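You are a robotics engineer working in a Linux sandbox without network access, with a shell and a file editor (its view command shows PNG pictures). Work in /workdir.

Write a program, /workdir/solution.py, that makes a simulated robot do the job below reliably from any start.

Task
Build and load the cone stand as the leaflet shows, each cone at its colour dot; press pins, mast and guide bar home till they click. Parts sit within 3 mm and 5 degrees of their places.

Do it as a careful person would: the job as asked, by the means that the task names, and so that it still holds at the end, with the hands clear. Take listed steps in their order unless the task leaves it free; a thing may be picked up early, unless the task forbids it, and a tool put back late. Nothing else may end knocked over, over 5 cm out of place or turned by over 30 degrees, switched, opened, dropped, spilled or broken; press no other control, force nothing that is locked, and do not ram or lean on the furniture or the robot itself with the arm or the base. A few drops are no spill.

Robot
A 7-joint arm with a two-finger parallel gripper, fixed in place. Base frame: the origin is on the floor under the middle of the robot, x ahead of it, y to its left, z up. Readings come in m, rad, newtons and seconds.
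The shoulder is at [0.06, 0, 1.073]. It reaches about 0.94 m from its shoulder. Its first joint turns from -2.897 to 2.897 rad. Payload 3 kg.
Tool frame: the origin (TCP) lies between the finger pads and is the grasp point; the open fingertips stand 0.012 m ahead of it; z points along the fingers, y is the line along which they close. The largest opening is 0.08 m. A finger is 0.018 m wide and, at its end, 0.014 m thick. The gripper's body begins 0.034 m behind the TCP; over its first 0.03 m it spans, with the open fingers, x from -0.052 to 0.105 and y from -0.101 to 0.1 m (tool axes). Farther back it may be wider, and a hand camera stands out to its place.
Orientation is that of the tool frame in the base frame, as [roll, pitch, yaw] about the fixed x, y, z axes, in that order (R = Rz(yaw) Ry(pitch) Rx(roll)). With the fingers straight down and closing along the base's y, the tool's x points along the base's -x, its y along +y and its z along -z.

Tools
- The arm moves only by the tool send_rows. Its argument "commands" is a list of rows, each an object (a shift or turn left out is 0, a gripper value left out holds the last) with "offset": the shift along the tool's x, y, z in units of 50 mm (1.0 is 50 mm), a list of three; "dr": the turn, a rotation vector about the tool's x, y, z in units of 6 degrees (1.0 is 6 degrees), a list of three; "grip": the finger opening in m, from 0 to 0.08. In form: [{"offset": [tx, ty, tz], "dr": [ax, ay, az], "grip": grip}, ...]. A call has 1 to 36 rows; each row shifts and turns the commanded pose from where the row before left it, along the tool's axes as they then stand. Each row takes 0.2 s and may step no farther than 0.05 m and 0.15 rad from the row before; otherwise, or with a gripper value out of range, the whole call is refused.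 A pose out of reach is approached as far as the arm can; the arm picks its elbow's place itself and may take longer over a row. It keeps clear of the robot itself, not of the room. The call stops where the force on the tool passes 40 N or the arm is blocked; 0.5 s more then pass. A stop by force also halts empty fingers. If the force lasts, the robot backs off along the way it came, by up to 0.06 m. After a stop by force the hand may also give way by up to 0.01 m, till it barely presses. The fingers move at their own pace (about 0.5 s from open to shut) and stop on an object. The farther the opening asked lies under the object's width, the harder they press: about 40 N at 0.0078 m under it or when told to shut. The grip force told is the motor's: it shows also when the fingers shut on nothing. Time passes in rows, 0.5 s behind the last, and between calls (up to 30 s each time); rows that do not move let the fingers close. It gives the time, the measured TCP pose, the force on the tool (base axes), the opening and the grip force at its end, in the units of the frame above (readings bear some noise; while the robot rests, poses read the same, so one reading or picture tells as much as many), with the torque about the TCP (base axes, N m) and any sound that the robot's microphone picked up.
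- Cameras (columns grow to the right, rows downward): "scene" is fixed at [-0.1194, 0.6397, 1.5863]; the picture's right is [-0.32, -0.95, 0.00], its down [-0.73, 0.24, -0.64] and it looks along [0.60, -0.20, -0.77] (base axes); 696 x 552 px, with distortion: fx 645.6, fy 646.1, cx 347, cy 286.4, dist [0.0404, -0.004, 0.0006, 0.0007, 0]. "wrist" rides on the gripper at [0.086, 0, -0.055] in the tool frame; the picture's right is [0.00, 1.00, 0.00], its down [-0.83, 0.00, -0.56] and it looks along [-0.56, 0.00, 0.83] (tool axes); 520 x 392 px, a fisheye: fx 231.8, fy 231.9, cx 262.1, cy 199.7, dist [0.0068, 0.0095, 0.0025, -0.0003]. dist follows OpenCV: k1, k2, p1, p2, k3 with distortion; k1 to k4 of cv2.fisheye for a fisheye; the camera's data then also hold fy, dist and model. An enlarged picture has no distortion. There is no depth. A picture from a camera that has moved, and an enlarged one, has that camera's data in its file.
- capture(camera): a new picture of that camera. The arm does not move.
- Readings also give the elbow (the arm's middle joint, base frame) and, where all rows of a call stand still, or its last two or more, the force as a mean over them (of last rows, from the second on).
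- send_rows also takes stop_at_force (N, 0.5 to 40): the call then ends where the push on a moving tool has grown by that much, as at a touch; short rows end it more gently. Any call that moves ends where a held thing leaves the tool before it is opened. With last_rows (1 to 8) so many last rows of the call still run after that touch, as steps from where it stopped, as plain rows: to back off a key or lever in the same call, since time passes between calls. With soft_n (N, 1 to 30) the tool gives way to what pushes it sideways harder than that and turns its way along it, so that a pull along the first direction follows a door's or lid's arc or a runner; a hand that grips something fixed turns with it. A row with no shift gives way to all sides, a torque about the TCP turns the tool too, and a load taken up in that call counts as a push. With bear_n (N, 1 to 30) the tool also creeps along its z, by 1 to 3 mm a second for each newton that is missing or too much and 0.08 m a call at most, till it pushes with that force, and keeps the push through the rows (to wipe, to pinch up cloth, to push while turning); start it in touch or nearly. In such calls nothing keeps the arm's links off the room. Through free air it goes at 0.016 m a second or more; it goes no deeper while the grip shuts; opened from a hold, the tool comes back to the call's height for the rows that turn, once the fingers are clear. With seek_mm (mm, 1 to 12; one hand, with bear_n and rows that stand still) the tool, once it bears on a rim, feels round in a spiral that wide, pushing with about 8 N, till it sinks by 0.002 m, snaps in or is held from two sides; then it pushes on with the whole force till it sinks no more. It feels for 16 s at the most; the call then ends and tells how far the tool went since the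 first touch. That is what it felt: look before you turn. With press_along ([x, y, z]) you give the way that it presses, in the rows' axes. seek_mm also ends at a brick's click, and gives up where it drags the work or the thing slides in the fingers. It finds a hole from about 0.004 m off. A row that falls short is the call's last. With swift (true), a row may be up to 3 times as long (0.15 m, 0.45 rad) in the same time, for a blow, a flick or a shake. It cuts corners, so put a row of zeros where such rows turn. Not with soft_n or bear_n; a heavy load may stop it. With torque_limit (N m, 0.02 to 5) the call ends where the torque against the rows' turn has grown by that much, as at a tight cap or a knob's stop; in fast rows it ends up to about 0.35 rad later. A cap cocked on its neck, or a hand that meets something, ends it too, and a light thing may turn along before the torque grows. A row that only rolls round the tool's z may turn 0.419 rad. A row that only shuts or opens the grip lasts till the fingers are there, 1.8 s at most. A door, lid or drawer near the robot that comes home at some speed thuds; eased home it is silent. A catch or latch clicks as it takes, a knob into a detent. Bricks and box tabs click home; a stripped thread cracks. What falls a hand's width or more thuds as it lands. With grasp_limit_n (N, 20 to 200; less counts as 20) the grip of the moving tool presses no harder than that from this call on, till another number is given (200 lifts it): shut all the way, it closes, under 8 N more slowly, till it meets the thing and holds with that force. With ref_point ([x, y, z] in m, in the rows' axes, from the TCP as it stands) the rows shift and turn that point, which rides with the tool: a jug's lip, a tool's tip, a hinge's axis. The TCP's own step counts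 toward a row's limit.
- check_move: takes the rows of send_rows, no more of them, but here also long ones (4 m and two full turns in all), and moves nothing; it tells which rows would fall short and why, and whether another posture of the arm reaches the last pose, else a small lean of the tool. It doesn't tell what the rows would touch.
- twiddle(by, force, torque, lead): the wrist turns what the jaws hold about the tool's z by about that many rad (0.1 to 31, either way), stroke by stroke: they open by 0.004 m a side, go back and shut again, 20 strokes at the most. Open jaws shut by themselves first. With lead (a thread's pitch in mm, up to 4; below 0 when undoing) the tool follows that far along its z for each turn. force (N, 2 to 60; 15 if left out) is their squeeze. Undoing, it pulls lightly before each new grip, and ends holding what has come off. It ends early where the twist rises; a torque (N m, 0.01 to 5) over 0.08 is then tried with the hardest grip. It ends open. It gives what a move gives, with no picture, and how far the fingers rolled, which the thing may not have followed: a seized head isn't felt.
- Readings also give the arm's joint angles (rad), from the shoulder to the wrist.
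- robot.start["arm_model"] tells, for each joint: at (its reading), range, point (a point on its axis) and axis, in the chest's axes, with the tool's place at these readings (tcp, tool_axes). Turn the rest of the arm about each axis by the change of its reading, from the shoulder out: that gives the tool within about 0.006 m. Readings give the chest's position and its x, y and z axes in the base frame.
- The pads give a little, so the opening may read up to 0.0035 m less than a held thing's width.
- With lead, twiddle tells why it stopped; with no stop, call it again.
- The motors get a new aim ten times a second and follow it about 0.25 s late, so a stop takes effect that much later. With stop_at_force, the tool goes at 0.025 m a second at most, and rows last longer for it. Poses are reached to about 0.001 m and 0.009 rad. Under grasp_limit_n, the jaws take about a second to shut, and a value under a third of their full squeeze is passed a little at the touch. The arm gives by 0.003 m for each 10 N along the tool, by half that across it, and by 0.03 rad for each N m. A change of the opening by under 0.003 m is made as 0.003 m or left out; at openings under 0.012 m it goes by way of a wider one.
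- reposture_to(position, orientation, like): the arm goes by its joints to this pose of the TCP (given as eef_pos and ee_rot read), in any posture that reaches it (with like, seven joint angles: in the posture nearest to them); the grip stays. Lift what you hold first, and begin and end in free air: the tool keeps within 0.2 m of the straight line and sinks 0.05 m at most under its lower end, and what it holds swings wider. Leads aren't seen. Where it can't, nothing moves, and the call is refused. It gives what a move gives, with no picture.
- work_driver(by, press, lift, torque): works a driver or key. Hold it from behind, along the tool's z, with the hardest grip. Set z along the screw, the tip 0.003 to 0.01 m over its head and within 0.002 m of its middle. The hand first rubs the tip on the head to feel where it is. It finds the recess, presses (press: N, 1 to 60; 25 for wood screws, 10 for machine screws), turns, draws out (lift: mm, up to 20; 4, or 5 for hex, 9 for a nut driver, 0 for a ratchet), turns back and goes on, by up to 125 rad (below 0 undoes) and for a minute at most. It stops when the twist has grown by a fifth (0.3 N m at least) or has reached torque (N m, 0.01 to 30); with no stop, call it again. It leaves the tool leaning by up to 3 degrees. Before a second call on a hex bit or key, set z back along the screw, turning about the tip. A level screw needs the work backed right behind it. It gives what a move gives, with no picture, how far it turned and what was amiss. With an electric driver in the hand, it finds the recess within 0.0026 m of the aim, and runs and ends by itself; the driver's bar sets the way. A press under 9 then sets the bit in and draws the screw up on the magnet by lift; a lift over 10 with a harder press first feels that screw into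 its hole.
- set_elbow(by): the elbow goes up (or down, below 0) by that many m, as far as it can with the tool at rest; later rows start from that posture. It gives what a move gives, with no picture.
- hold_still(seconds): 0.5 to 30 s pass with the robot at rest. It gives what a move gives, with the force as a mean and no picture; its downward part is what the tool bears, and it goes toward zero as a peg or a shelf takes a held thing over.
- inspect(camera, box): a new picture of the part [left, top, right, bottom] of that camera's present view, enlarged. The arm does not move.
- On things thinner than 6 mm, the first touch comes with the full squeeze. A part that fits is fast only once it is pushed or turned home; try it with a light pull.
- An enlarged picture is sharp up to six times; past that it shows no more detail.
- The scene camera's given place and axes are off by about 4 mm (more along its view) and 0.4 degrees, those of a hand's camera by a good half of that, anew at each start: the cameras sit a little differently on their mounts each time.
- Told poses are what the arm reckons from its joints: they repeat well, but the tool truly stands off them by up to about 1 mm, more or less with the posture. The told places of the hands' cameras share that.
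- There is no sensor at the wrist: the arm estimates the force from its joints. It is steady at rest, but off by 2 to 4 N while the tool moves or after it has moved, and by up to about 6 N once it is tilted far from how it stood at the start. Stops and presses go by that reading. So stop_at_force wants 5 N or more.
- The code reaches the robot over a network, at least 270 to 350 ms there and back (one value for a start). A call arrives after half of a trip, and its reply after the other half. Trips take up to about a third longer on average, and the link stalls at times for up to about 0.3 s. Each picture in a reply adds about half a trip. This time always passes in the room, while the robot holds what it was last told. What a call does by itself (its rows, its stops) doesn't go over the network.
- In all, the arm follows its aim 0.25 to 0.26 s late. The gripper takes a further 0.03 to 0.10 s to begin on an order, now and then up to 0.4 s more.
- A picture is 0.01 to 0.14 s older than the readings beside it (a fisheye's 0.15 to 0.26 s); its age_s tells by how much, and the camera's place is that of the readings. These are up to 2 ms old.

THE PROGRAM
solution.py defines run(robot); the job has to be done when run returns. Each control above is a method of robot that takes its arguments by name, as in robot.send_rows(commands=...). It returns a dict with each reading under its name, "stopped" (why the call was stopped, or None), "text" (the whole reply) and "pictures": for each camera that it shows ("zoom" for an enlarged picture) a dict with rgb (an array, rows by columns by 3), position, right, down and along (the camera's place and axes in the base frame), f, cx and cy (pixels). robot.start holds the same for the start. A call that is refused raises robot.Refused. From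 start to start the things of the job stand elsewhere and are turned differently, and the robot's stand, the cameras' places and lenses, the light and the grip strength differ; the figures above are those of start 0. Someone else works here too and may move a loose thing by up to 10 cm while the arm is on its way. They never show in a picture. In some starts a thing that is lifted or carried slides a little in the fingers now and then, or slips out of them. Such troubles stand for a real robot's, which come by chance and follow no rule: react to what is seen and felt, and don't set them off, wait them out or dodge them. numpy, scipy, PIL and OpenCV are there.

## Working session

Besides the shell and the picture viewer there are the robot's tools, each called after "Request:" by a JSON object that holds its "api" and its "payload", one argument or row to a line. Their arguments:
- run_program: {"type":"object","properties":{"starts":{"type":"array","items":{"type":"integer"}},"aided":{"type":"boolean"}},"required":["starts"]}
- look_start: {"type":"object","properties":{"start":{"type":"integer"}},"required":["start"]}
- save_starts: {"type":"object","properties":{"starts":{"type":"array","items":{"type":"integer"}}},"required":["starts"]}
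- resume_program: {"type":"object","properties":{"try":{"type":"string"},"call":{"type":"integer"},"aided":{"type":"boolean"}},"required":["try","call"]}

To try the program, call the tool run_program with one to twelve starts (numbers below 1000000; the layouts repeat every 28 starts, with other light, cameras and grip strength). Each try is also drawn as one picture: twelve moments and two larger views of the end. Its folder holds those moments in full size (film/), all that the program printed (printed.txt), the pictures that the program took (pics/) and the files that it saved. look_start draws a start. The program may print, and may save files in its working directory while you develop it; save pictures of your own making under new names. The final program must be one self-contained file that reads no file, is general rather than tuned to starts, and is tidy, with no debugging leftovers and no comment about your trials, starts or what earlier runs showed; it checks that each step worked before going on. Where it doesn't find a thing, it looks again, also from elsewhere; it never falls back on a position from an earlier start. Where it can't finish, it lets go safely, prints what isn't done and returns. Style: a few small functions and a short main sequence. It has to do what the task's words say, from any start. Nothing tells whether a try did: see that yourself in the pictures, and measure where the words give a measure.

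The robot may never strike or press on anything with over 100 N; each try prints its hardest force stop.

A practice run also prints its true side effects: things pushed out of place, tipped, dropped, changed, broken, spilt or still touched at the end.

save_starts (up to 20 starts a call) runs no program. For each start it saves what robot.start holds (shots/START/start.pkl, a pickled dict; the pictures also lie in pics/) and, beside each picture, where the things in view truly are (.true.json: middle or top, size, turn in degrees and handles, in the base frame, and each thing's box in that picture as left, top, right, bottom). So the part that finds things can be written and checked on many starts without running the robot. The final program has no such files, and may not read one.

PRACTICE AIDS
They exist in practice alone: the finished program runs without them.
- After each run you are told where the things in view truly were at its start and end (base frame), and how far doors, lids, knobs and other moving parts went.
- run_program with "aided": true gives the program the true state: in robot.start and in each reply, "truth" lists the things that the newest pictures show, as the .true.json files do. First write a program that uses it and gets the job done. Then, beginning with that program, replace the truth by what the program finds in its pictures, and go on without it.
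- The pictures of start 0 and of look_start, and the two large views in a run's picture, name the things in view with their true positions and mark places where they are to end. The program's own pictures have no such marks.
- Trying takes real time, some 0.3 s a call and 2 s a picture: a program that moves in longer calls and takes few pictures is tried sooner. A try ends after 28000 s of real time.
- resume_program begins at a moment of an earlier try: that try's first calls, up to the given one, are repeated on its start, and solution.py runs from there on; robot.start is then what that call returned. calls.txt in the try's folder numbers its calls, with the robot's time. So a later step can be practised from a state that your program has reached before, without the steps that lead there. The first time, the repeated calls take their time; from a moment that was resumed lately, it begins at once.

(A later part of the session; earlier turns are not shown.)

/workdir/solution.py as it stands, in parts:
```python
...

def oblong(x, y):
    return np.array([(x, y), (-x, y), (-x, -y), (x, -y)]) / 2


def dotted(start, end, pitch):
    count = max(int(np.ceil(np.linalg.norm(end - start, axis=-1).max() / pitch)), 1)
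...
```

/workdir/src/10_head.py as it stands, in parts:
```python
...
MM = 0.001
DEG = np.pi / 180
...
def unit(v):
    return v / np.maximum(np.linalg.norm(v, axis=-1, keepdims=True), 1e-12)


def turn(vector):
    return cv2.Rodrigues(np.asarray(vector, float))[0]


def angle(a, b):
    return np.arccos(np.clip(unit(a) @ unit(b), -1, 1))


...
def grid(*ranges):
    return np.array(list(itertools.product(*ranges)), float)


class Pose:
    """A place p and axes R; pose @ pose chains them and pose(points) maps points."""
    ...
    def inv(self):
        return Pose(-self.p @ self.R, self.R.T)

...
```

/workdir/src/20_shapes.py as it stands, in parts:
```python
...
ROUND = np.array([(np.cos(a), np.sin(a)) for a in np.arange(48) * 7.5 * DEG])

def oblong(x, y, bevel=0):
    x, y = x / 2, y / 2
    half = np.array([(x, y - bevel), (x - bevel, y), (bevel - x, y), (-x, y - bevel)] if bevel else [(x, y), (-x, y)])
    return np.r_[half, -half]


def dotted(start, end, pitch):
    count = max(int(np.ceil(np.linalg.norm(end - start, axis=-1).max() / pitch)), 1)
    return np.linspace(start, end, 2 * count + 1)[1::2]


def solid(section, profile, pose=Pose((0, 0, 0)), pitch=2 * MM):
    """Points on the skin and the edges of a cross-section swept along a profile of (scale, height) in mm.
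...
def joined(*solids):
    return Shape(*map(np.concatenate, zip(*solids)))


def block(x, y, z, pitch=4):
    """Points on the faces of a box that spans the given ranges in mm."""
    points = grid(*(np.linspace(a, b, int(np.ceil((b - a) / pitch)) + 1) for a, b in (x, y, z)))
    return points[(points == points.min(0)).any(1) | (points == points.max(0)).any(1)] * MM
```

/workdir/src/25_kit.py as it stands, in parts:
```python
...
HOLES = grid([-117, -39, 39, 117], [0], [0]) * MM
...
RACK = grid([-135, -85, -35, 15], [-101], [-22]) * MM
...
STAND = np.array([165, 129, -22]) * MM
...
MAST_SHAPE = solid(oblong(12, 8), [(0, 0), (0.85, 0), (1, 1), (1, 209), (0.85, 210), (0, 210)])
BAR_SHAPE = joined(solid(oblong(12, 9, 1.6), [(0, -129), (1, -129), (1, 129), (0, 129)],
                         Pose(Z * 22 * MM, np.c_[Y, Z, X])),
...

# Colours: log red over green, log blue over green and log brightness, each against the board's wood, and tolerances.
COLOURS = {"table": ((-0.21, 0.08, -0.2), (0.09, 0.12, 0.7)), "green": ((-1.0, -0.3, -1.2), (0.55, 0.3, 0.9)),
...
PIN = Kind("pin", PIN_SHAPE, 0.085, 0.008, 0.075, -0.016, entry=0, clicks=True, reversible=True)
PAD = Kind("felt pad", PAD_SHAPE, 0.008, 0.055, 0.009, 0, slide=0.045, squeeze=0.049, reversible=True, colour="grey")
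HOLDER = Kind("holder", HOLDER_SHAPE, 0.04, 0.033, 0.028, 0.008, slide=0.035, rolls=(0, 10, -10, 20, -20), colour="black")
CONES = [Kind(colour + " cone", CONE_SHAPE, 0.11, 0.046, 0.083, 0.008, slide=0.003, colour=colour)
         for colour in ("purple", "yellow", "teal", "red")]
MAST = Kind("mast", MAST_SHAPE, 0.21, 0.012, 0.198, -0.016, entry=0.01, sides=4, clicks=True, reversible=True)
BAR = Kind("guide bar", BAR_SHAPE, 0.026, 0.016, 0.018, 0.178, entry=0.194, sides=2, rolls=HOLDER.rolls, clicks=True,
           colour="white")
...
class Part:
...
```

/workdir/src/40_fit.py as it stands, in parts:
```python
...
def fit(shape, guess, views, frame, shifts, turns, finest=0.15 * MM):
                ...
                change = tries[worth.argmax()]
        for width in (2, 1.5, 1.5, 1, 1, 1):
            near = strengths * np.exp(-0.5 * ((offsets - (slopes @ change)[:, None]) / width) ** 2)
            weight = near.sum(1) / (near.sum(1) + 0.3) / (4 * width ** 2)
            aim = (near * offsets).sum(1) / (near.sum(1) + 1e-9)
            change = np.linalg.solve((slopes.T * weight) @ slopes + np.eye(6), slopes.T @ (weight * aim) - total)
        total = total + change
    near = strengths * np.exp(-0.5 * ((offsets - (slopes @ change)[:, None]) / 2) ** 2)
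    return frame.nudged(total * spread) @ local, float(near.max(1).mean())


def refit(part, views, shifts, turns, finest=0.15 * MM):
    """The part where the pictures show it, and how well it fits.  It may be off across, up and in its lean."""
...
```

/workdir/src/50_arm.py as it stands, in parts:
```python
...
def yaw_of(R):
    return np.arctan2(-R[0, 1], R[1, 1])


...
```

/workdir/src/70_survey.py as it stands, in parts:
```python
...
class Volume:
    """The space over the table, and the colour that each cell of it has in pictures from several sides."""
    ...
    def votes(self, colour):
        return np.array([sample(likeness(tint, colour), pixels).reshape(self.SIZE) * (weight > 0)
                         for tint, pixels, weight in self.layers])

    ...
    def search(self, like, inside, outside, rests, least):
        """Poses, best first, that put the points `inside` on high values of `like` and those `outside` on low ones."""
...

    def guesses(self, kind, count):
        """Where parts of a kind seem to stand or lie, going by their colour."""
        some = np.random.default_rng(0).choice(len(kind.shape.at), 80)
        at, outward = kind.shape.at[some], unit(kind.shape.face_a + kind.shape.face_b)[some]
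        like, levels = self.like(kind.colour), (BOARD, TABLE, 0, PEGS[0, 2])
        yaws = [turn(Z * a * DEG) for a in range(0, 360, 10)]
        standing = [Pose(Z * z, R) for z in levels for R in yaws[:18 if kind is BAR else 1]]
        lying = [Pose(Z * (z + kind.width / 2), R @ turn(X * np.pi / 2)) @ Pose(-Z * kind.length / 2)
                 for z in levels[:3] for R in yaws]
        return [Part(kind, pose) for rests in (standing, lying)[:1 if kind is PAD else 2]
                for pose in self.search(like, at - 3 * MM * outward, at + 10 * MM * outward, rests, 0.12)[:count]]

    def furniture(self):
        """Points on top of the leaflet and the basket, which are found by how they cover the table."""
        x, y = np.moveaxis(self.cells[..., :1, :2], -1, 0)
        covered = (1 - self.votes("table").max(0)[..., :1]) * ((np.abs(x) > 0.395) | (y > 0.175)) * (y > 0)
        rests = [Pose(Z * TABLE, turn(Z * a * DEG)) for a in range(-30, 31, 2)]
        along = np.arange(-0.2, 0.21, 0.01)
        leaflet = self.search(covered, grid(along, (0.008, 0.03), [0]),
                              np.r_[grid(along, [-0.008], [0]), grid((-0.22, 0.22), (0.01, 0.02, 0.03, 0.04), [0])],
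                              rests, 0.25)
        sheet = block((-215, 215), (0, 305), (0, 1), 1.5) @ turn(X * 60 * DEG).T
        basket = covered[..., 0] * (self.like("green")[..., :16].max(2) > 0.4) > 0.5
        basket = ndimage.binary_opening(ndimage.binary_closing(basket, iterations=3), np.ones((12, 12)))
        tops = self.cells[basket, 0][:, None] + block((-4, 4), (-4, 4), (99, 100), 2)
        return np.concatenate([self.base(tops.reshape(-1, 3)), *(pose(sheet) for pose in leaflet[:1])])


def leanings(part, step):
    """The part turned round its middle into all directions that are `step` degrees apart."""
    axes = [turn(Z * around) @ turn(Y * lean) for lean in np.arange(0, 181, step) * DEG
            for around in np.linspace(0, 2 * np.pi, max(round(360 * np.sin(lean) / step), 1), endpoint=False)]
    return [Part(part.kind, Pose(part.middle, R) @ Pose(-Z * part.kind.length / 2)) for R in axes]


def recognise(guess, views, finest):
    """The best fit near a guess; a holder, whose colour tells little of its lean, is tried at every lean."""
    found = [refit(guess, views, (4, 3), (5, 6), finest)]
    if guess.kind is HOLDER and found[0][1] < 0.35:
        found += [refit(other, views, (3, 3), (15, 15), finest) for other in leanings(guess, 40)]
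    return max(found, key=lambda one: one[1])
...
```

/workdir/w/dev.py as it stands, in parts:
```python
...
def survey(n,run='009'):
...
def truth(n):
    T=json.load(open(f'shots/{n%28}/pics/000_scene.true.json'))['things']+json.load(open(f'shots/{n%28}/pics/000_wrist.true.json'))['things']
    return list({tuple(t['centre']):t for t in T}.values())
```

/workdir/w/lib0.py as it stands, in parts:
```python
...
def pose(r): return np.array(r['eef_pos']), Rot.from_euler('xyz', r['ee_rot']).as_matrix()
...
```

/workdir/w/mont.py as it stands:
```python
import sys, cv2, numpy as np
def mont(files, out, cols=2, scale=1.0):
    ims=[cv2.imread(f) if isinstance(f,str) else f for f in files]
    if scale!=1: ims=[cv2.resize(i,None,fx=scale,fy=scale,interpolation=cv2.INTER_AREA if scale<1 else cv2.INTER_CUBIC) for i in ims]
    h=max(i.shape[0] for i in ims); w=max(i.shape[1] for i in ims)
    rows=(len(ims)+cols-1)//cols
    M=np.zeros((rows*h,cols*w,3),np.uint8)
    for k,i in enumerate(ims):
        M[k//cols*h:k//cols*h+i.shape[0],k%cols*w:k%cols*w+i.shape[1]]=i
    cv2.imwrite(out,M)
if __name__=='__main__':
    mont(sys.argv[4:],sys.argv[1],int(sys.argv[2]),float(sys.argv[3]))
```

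View /workdir/w/a.png

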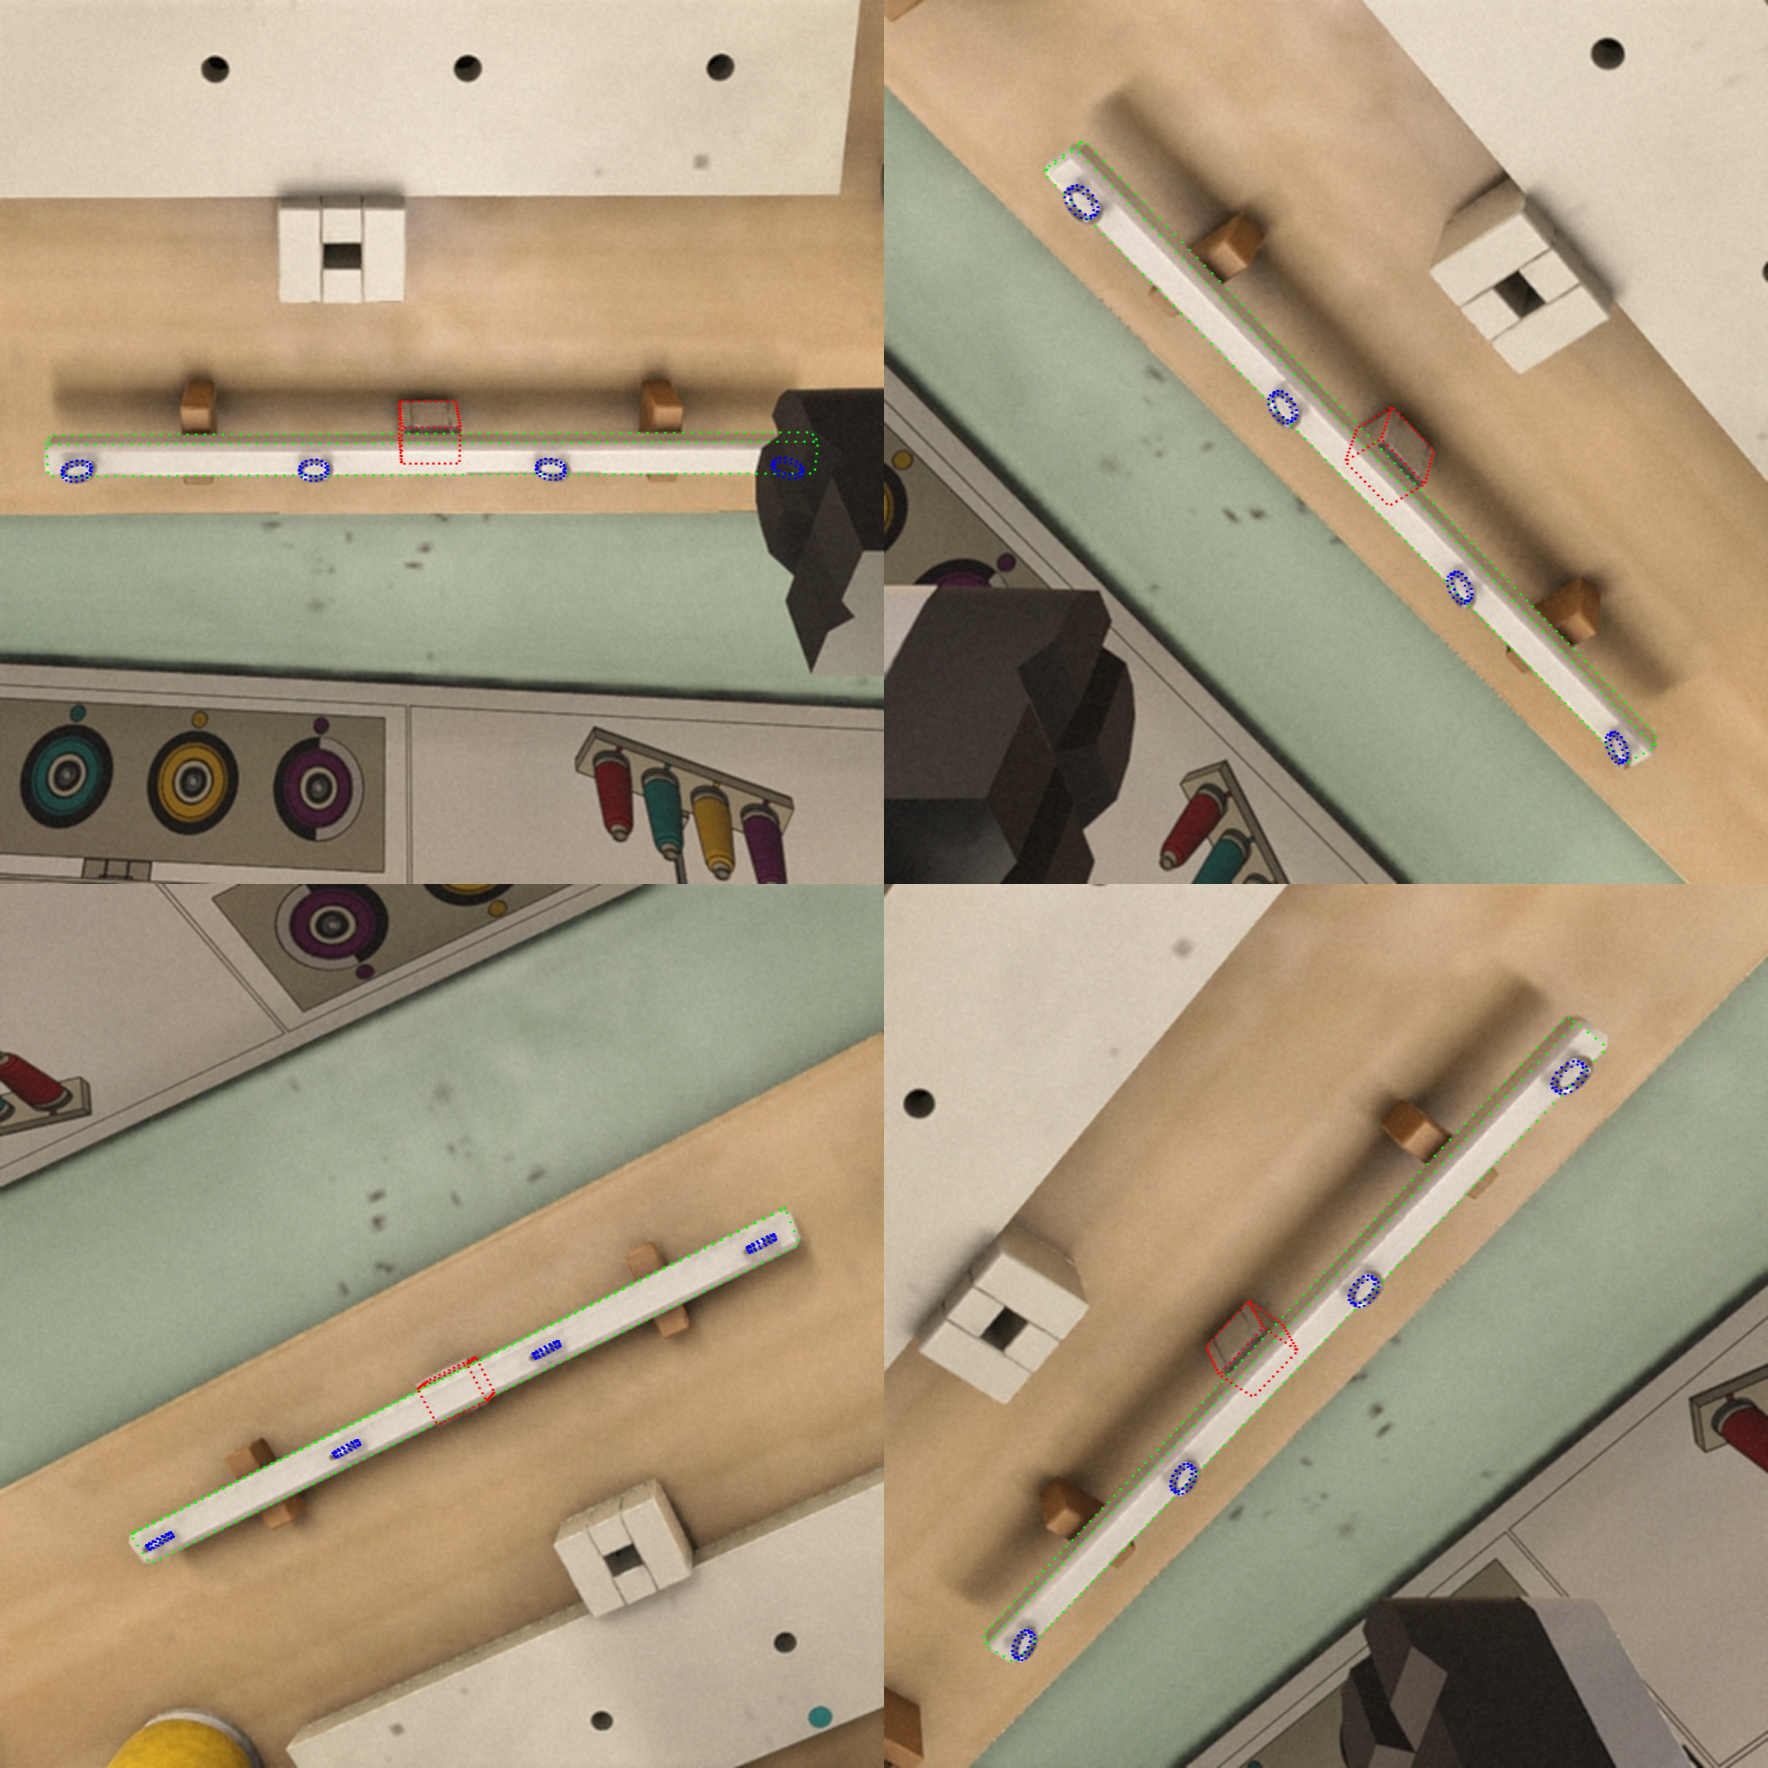

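```bash
cd /workdir; python3 - <<'EOF'
import re
s=open('src/25_kit.py').read()
a=s.index('BAR_SHAPE ='); b=s.index('# Colours')
s=s[:a]+'''BAR_SHAPE = joined(solid(oblong(12, 6), [(0, -129), (1, -129), (1, 129), (0, 129)],
                         Pose(Z * 23 * MM, np.c_[Y, Z, X]), 4 * MM),
                   solid(oblong(19.6, 15), [(0, 0), (1, 0), (1, 18), (1, 19)]),
                   *(solid(ROUND[::2], [(4.5, 0.7), (4.5, -0.7), (6, -0.7), (6, 0.7), (4.5, 0.7), (4.5, -0.7)],
                           Pose(hole + Z * 31.7 * MM, np.c_[Z, X, Y])) for hole in HOLES))

'''+s[b:]
open('src/25_kit.py','w').write(s)
s=open('src/20_shapes.py').read()
a=s.index('def oblong'); b=s.index('def dotted')
s=s[:a]+'''def oblong(x, y):
    return np.array([(x, y), (-x, y), (-x, -y), (x, -y)]) / 2


'''+s[b:]
open('src/20_shapes.py','w').write(s)
s=open('src/40_fit.py').read()
s=s.replace("float(near.max(1).mean())","float(near.max(1).sum() / (len(near) + 30))")
open('src/40_fit.py','w').write(s)
EOF
cat > w/t15.py <<'EOF'
exec(open('w/dev.py').read())
for n in (28,29,30,31,33,36,37,40,41):
    V,base,mount,err,S=survey(n); vs=[V[f'fish{i}'] for i in range(6)]
    vol=Volume(base,vs)
    g=vol.guesses(BAR,1)[0]; print(n,np.round(base.inv(g.pose.p)*1e3),round(yaw_of((base.inv@g.pose).R)/DEG))
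    t0=time.time()
    R=[refit(Part(BAR,g.pose@Pose(X*d*MM)),vs,(4,3),(1,4),0.4*MM) for d in range(-40,41,10)]
    print('   ',' '.join(f'{base.inv(p.pose.p)[0]*1e3:.0f}:{q:.3f}' for p,q in R))
    p,q=max(R,key=lambda r:r[1]); print('   ',np.round(base.inv(p.pose.p)*1e3,1),round(yaw_of((base.inv@p.pose).R)/DEG,1),round(angle(p.pose.axis,Z)/DEG,1),round(time.time()-t0,1))
EOF
python3 w/t15.py
```

```text
28 [-25.  35. -32.] 0
    -65:0.081 -50:0.076 -45:0.068 -37:0.083 -31:0.092 -18:0.089 -4:0.091 4:0.089 18:0.085
    [-31.3  42.9 -36.5] 0.1 1.1 1.5
29 [-25.  35. -32.] 0
    -62:0.089 -53:0.085 -49:0.068 -37:0.091 -24:0.093 -17:0.096 -6:0.103 8:0.100 19:0.100
    [ -6.2  43.2 -36.9] -0.1 1.3 1.6
30 [-25.  35. -32.] 0
    -68:0.077 -51:0.070 -50:0.071 -36:0.088 -31:0.090 -20:0.089 -12:0.092 2:0.091 6:0.092
    [-12.2  42.7 -35.5] 0.0 1.1 1.5
31 [-30. 140. -32.] 0
    -77:0.132 -57:0.138 -50:0.142 -30:0.170 -30:0.169 -29:0.169 -17:0.143 3:0.134 4:0.134
    [-30.  135.8 -24.5] 0.0 1.5 1.3
33 [-25.  35. -32.] 0
    -65:0.084 -57:0.082 -47:0.073 -37:0.084 -23:0.096 -20:0.096 -9:0.100 5:0.106 19:0.103
    [  5.4  42.9 -36.2] -0.0 1.0 1.5
36 [-30. 130. -22.] 0
    -70:0.147 -54:0.154 -46:0.159 -30:0.196 -30:0.197 -29:0.195 -7:0.149 -7:0.150 9:0.143
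    [-29.6 134.2 -23.4] 0.1 0.2 1.4
37 [-30. 130. -22.] 0
    -71:0.134 -55:0.144 -48:0.146 -30:0.194 -30:0.194 -30:0.193 -8:0.142 4:0.141 18:0.136
    [-29.8 134.7 -23.4] 0.2 0.6 1.4
40 [-25.  35. -32.] 0
    -67:0.081 -56:0.081 -47:0.077 -35:0.080 -23:0.083 -20:0.083 -8:0.098 6:0.084 15:0.097
    [ -7.8  42.4 -36.1] -0.1 0.6 1.6
41 [-40. 135. -32.] 0
    -77:0.150 -75:0.153 -59:0.160 -49:0.166 -29:0.190 -29:0.189 -29:0.192 -14:0.159 -0:0.150
    [-29.4 135.1 -23.9] 0.0 0.7 1.3
```

```bash
cd /workdir; sed -i 's/ROUND\[::2\], \[(4.5/ROUND[::3], [(4.5/' src/25_kit.py; python3 - <<'EOF'
s=open('src/70_survey.py').read()
a=s.index('    def guesses'); 
s=s[:a]+'''    def guesses(self, kind, count):
        """Where parts of a kind seem to stand or lie, going by their colour."""
        spread = np.unique(np.round(kind.shape.at / (8 * MM)), axis=0, return_index=True)[1]
        some = np.random.default_rng(0).permutation(spread)[:100]
        at, outward = kind.shape.at[some], unit(kind.shape.face_a + kind.shape.face_b)[some]
        like = self.like(kind.colour) * ~(np.abs(self.cells - (0, 0, TABLE)) < (0.16, 0.045, 0.03)).all(-1)
        yaws = [turn(Z * a * DEG) for a in range(0, 360, 10)]
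        standing = [Pose(Z * z, R) for z in (BOARD, TABLE) for R in yaws[:18 if kind is BAR else 1]]
        lying = [Pose(Z * (z + kind.width / 2), R @ turn(X * np.pi / 2)) @ Pose(-Z * kind.length / 2)
                 for z in (BOARD, TABLE) for R in yaws]
        return [Part(kind, pose) for rests in (standing, lying)[:1 if kind in (PAD, BAR) else 2]
                for pose in self.search(like, at - 3 * MM * outward, at + 10 * MM * outward, rests, 0.12)[:count]]

    def furniture(self):
        """Points on top of the leaflet and the basket, which are found by how they cover the table."""
        x, y = np.moveaxis(self.cells[..., 0, :2], -1, 0)
        covered = (1 - self.votes("table").max(0)[..., 0]) * ((np.abs(x) > 0.395) | (y > 0.175)) * (y > 0)
        basket = covered * (self.like("green")[..., :16].max(2) > 0.4) > 0.5
        basket = ndimage.binary_opening(ndimage.binary_closing(basket, iterations=3), np.ones((12, 12)))
        tops = self.cells[basket, 0][:, None] + block((-4, 4), (-4, 4), (99, 100), 2)
        rests = [Pose(Z * TABLE, turn(Z * a * DEG)) for a in range(-30, 31, 2)]
        along = np.arange(-0.2, 0.21, 0.01)
        leaflet = self.search((covered * ~basket * (np.abs(x) < 0.4))[..., None], grid(along, (0.008, 0.03), [0]),
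                              np.r_[grid(along, [-0.008], [0]), grid((-0.22, 0.22), (0.01, 0.02, 0.03, 0.04), [0])],
                              rests, 0.25)
        sheet = block((-215, 215), (0, 305), (0, 1), 1.5) @ turn(X * 60 * DEG).T
        return np.concatenate([self.base(tops.reshape(-1, 3)), *(pose(sheet) for pose in leaflet[:1])])


def variants(part):
    """Poses that look much alike by colour: a holder at every lean, the bar slid along itself."""
    if part.kind is BAR:
        return [Part(BAR, part.pose @ Pose(X * shift * MM)) for shift in range(-45, 46, 15)]
    axes = [turn(Z * around) @ turn(Y * lean) for lean in np.arange(0, 181, 40) * DEG
            for around in np.linspace(0, 2 * np.pi, max(round(9 * np.sin(lean)), 1), endpoint=False)]
    return [Part(part.kind, Pose(part.middle, R) @ Pose(-Z * part.kind.length / 2)) for R in axes]


def recognise(guess, views):
    """The part that fits best near a guess, and how well."""
    finest, lean = 0.4 * MM, 1 if guess.kind is BAR else 5
    found = [refit(guess, views, (4, 4), (lean, 6), finest)]
    if guess.kind in (HOLDER, BAR) and 0.1 < found[0][1] < 0.33:
        lean = lean if guess.kind is BAR else 15
        found += [refit(other, views, (4, 3), (lean, lean), finest) for other in variants(found[0][0])]
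    return max(found, key=lambda one: one[1])


def find(kind, count, guesses, views, taken):
    """Up to `count` parts that fit well near the guesses and stand neither in each other nor in those `taken`."""
    found = []
    for guess in guesses:
        if not any(quality > 0.3 and same_place(part, guess) for part, quality in found):
            found.append(recognise(guess, views))
    chosen = []
    for part, quality in sorted(found, key=lambda one: -one[1]):
        if quality > 0.15 and not any(same_place(part, other) for other in chosen + taken):
            chosen.append(part)
    return chosen[:count]


def same_place(a, b):
    return a.kind is b.kind and np.linalg.norm(a.middle - b.middle) < 0.03


'''
open('src/70_survey.py','w').write(s)
EOF
cat > w/t12.py <<'EOF'
exec(open('w/dev.py').read())
ims=[]
for n in (28,29,30,31,33,36,37,40,41):
    V,base,mount,err,S=survey(n); vs=[V[f'fish{i}'] for i in range(6)]; T=truth(n); TP=np.array([t['centre'] for t in T])
    t0=time.time(); vol=Volume(base,vs); out=''
    for kind,cnt in [(PIN,4),(MAST,1),(PAD,4),(HOLDER,4),*[(c,1) for c in CONES],(BAR,1)]:
        G=[Part(kind,base@Pose(p)) for p in (RACK if kind is PIN else [STAND])] if kind.colour is None else vol.guesses(kind,cnt+1)
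        out+=' |'+kind.name[:3]
        for p in find(kind,cnt+1,G,vs,[]):
            q=refit(p,vs,(.5,.5),(.5,.5),0.4*MM)[1]
            out+=f' {q:.2f}/{np.linalg.norm(TP-p.middle,axis=1).min()*1e3:.0f}/{angle(p.pose.axis,Z)/DEG:.0f}'
            if kind is BAR: out+=str(np.round(base.inv(p.pose.p)*1e3))
    print(n,out,round(time.time()-t0,1))
    P=base.inv(vol.furniture()); H=np.zeros((300,200)); idx=np.clip(np.round((P-[-.6,-.3,0])/.005).astype(int),0,[299,199,99]); np.maximum.at(H,(idx[:,0],idx[:,1]),P[:,2]+0.04)
    bare=np.zeros_like(H); bare[8:248,12:142]=vol.votes('table').max(0)[...,0]
    ims.append(np.dstack([bare*255,H*800,(H>0)*128]).clip(0,255).astype('u1').transpose(1,0,2)[::-1][30:].copy())
mont(ims,'w/a.png',3,1.6)
EOF
python3 w/t12.py
```

```text
28  |pin 0.26/3/0 0.23/2/1 0.22/3/1 0.21/3/1 |mas 0.30/109/0 |fel 0.35/3/1 0.34/3/1 0.33/2/1 0.32/3/1 |hol 0.51/3/0 0.50/3/0 0.49/2/0 0.46/2/0 |pur 0.43/2/1 |yel 0.31/3/1 |tea 0.46/2/0 |red 0.39/3/1 |gui 5.3
29  |pin 0.28/1/1 0.27/1/0 0.26/1/0 0.24/1/1 |mas 0.30/109/0 |fel 0.38/2/1 0.34/2/1 0.33/2/1 0.29/2/1 |hol 0.53/1/1 0.51/1/1 0.50/2/1 0.49/2/0 |pur 0.47/1/0 |yel 0.34/1/0 |tea 0.43/1/0 |red 0.34/2/1 |gui 0.16/64/2[-25. -49. -27.] 6.2
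30  |pin 0.25/3/0 0.24/3/0 0.21/2/0 0.21/3/0 |mas 0.26/113/0 |fel 0.35/3/1 0.33/3/1 0.33/3/1 0.30/3/1 |hol 0.53/2/0 0.51/3/0 0.46/3/1 0.42/2/18 |pur 0.45/4/0 |yel 0.35/2/1 |tea 0.50/3/0 |red 0.41/2/0 |gui 0.15/61/2[ 12. -49. -26.] 7.5
31  |pin 0.27/2/0 0.25/3/1 0.24/3/0 0.23/2/0 |mas 0.26/110/0 |fel 0.33/3/0 0.32/2/1 0.32/3/1 0.28/3/1 |hol 0.50/2/0 0.50/2/0 0.45/2/21 0.43/2/0 |pur 0.43/2/0 |yel 0.32/3/1 |tea 0.45/2/0 |red 0.36/3/1 |gui 4.9
33  |pin 0.29/2/1 0.27/2/0 0.27/2/1 0.26/2/0 |mas 0.28/86/1 |fel 0.35/2/1 0.34/2/1 0.33/2/1 0.32/2/1 |hol 0.49/2/1 0.49/2/1 0.48/2/0 0.32/2/1 |pur 0.54/2/0 |yel 0.42/1/1 |tea 0.46/2/0 |red 0.36/1/0 |gui 6.4
36  |pin 0.29/2/0 0.28/2/0 0.27/2/0 0.26/1/0 |mas 0.32/108/1 |fel 0.37/2/1 0.37/2/1 0.37/2/1 0.36/3/1 |hol 0.50/2/1 0.49/1/0 0.47/2/1 0.40/2/99 |pur 0.40/1/0 |yel 0.39/2/1 |tea 0.51/1/0 |red 0.46/2/0 |gui 8.4
37  |pin 0.26/2/1 0.26/1/1 0.25/1/0 0.24/0/1 |mas 0.29/115/1 |fel 0.34/1/1 0.33/3/1 0.32/2/1 0.28/1/1 |hol 0.50/2/1 0.49/2/0 0.48/1/0 0.41/1/98 |pur 0.52/1/0 |yel 0.27/1/0 |tea 0.48/1/0 |red 0.36/2/0 |gui 8.1
40  |pin 0.23/1/1 0.20/2/1 0.20/1/1 0.20/2/1 |mas 0.25/111/0 |fel 0.28/1/1 0.27/2/1 0.27/2/1 0.22/2/1 |hol 0.45/1/0 0.45/2/1 0.45/1/1 0.41/2/1 |pur 0.40/1/0 |yel 0.32/1/1 |tea 0.45/1/0 |red 0.33/2/0 |gui 5.5
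41  |pin 0.23/2/1 0.21/2/1 0.21/2/1 0.20/3/1 |mas 0.25/108/0 |fel 0.29/3/1 0.27/3/1 0.27/3/1 0.23/3/1 |hol 0.47/2/0 0.44/2/1 0.41/2/1 0.35/2/20 |pur 0.32/1/1 |yel 0.30/3/1 |tea 0.36/1/1 |red 0.29/4/1 |gui 5.1
```

View /workdir/w/a.png

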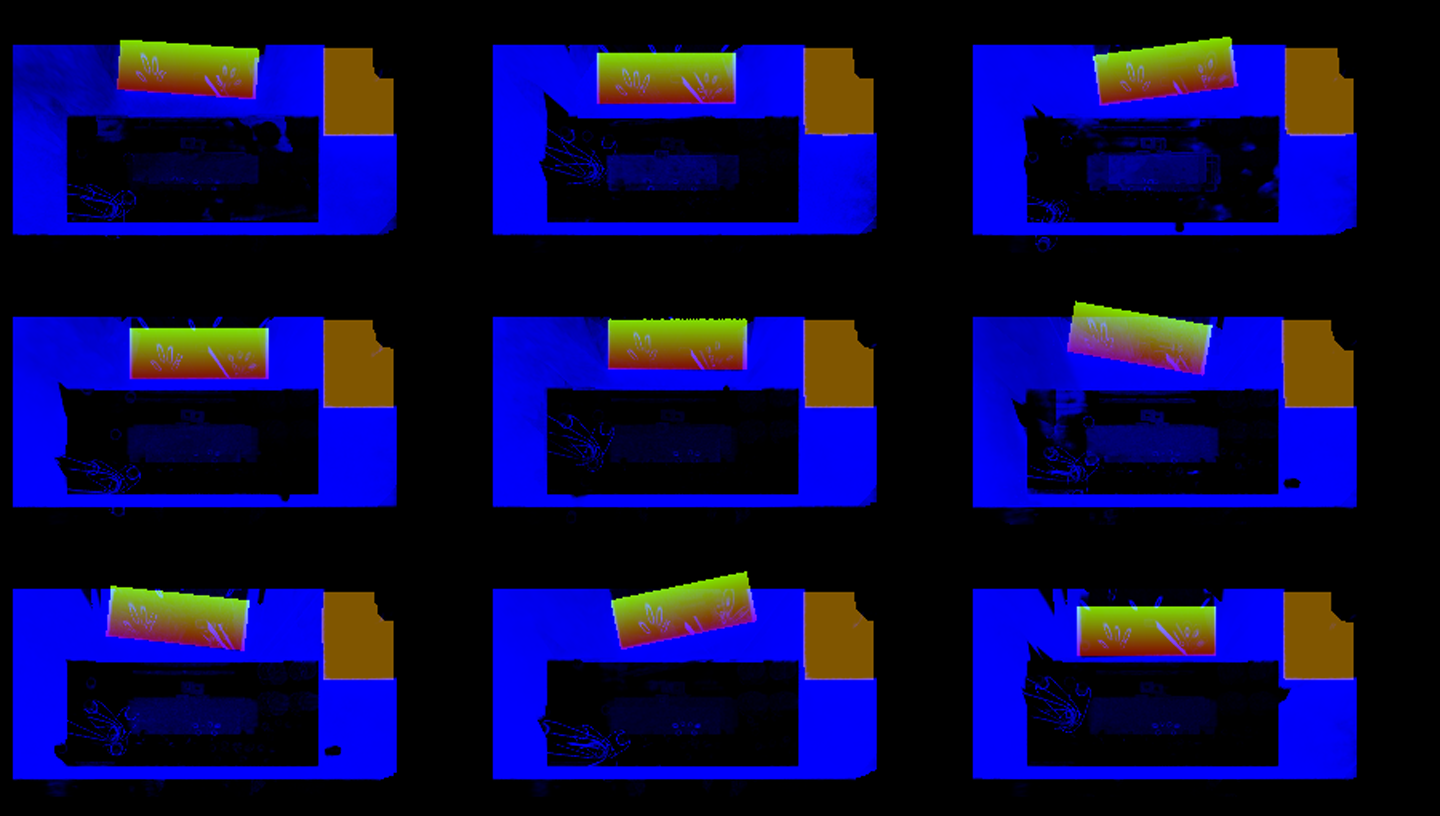

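```bash
cd /workdir; cat > w/t16.py <<'EOF'
exec(open('w/dev.py').read())
ims=[]
for n in (28,29,30,31,33,36,37,40,41):
    V,base,mount,err,S=survey(n); vs=[V[f'fish{i}'] for i in range(6)]
    vol=Volume(base,vs); L=vol.like('white')
    ims.append(np.dstack([L[...,7]*255]*3).clip(0,255).astype('u1').transpose(1,0,2)[::-1][10:110,40:190].copy())
    along=np.arange(-0.125,0.126,0.01)
    inside=grid(along,[0],[0.025]); outside=np.r_[grid(along,(-0.015,0.015),[0.025]),grid(np.repeat((-0.14,0.14),8),[0],[0.025])]
    rests=[Pose(Z*z,turn(Z*a*DEG)) for z in (BOARD,TABLE) for a in range(0,180,4)]
    G=vol.search(L,inside,outside,rests,0.1)
    print(n,[(np.round(base.inv(g.p)*1e3).tolist(),round(yaw_of((base.inv@g).R)/DEG)) for g in G[:5]])
mont(ims,'w/a.png',3,3)
EOF
python3 w/t16.py
```

```text
28 [([-25.0, 130.0, -22.0], 0), ([-25.0, -30.0, -22.0], 0), ([25.0, -30.0, -22.0], 0), ([25.0, 30.0, -22.0], 0), ([-90.0, 135.0, -22.0], 176)]
29 [([-20.0, 155.0, -22.0], 4), ([25.0, -35.0, -22.0], 0), ([-25.0, -35.0, -22.0], 0), ([25.0, 30.0, -22.0], 0), ([-25.0, 30.0, -22.0], 0)]
30 [([-30.0, 130.0, -22.0], 0), ([25.0, -35.0, -22.0], 0), ([-25.0, 30.0, -22.0], 0), ([-20.0, -30.0, -22.0], 0), ([35.0, 40.0, -32.0], 0)]
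31 [([-30.0, 130.0, -22.0], 0), ([-25.0, -35.0, -22.0], 0), ([25.0, -35.0, -22.0], 0), ([25.0, 30.0, -22.0], 0), ([-25.0, 30.0, -22.0], 0)]
33 [([-30.0, 135.0, -22.0], 0), ([-25.0, -30.0, -22.0], 0), ([25.0, -30.0, -22.0], 0), ([25.0, 30.0, -22.0], 0), ([-25.0, 30.0, -22.0], 0)]
36 [([-25.0, 130.0, -22.0], 0), ([25.0, 30.0, -22.0], 0), ([25.0, -35.0, -22.0], 0), ([-25.0, 30.0, -22.0], 0), ([-25.0, -35.0, -22.0], 0)]
37 [([-25.0, 135.0, -22.0], 0), ([-20.0, -30.0, -22.0], 0), ([25.0, 30.0, -22.0], 0), ([25.0, -35.0, -22.0], 0), ([-25.0, 30.0, -22.0], 0)]
40 [([-10.0, 150.0, -22.0], 12), ([-25.0, -30.0, -22.0], 0), ([25.0, -35.0, -22.0], 0), ([25.0, 30.0, -22.0], 0), ([-25.0, 30.0, -22.0], 0)]
41 [([-30.0, 130.0, -22.0], 0), ([-25.0, -35.0, -22.0], 0), ([25.0, -35.0, -22.0], 0), ([25.0, 30.0, -22.0], 0), ([-25.0, 30.0, -22.0], 0)]
```

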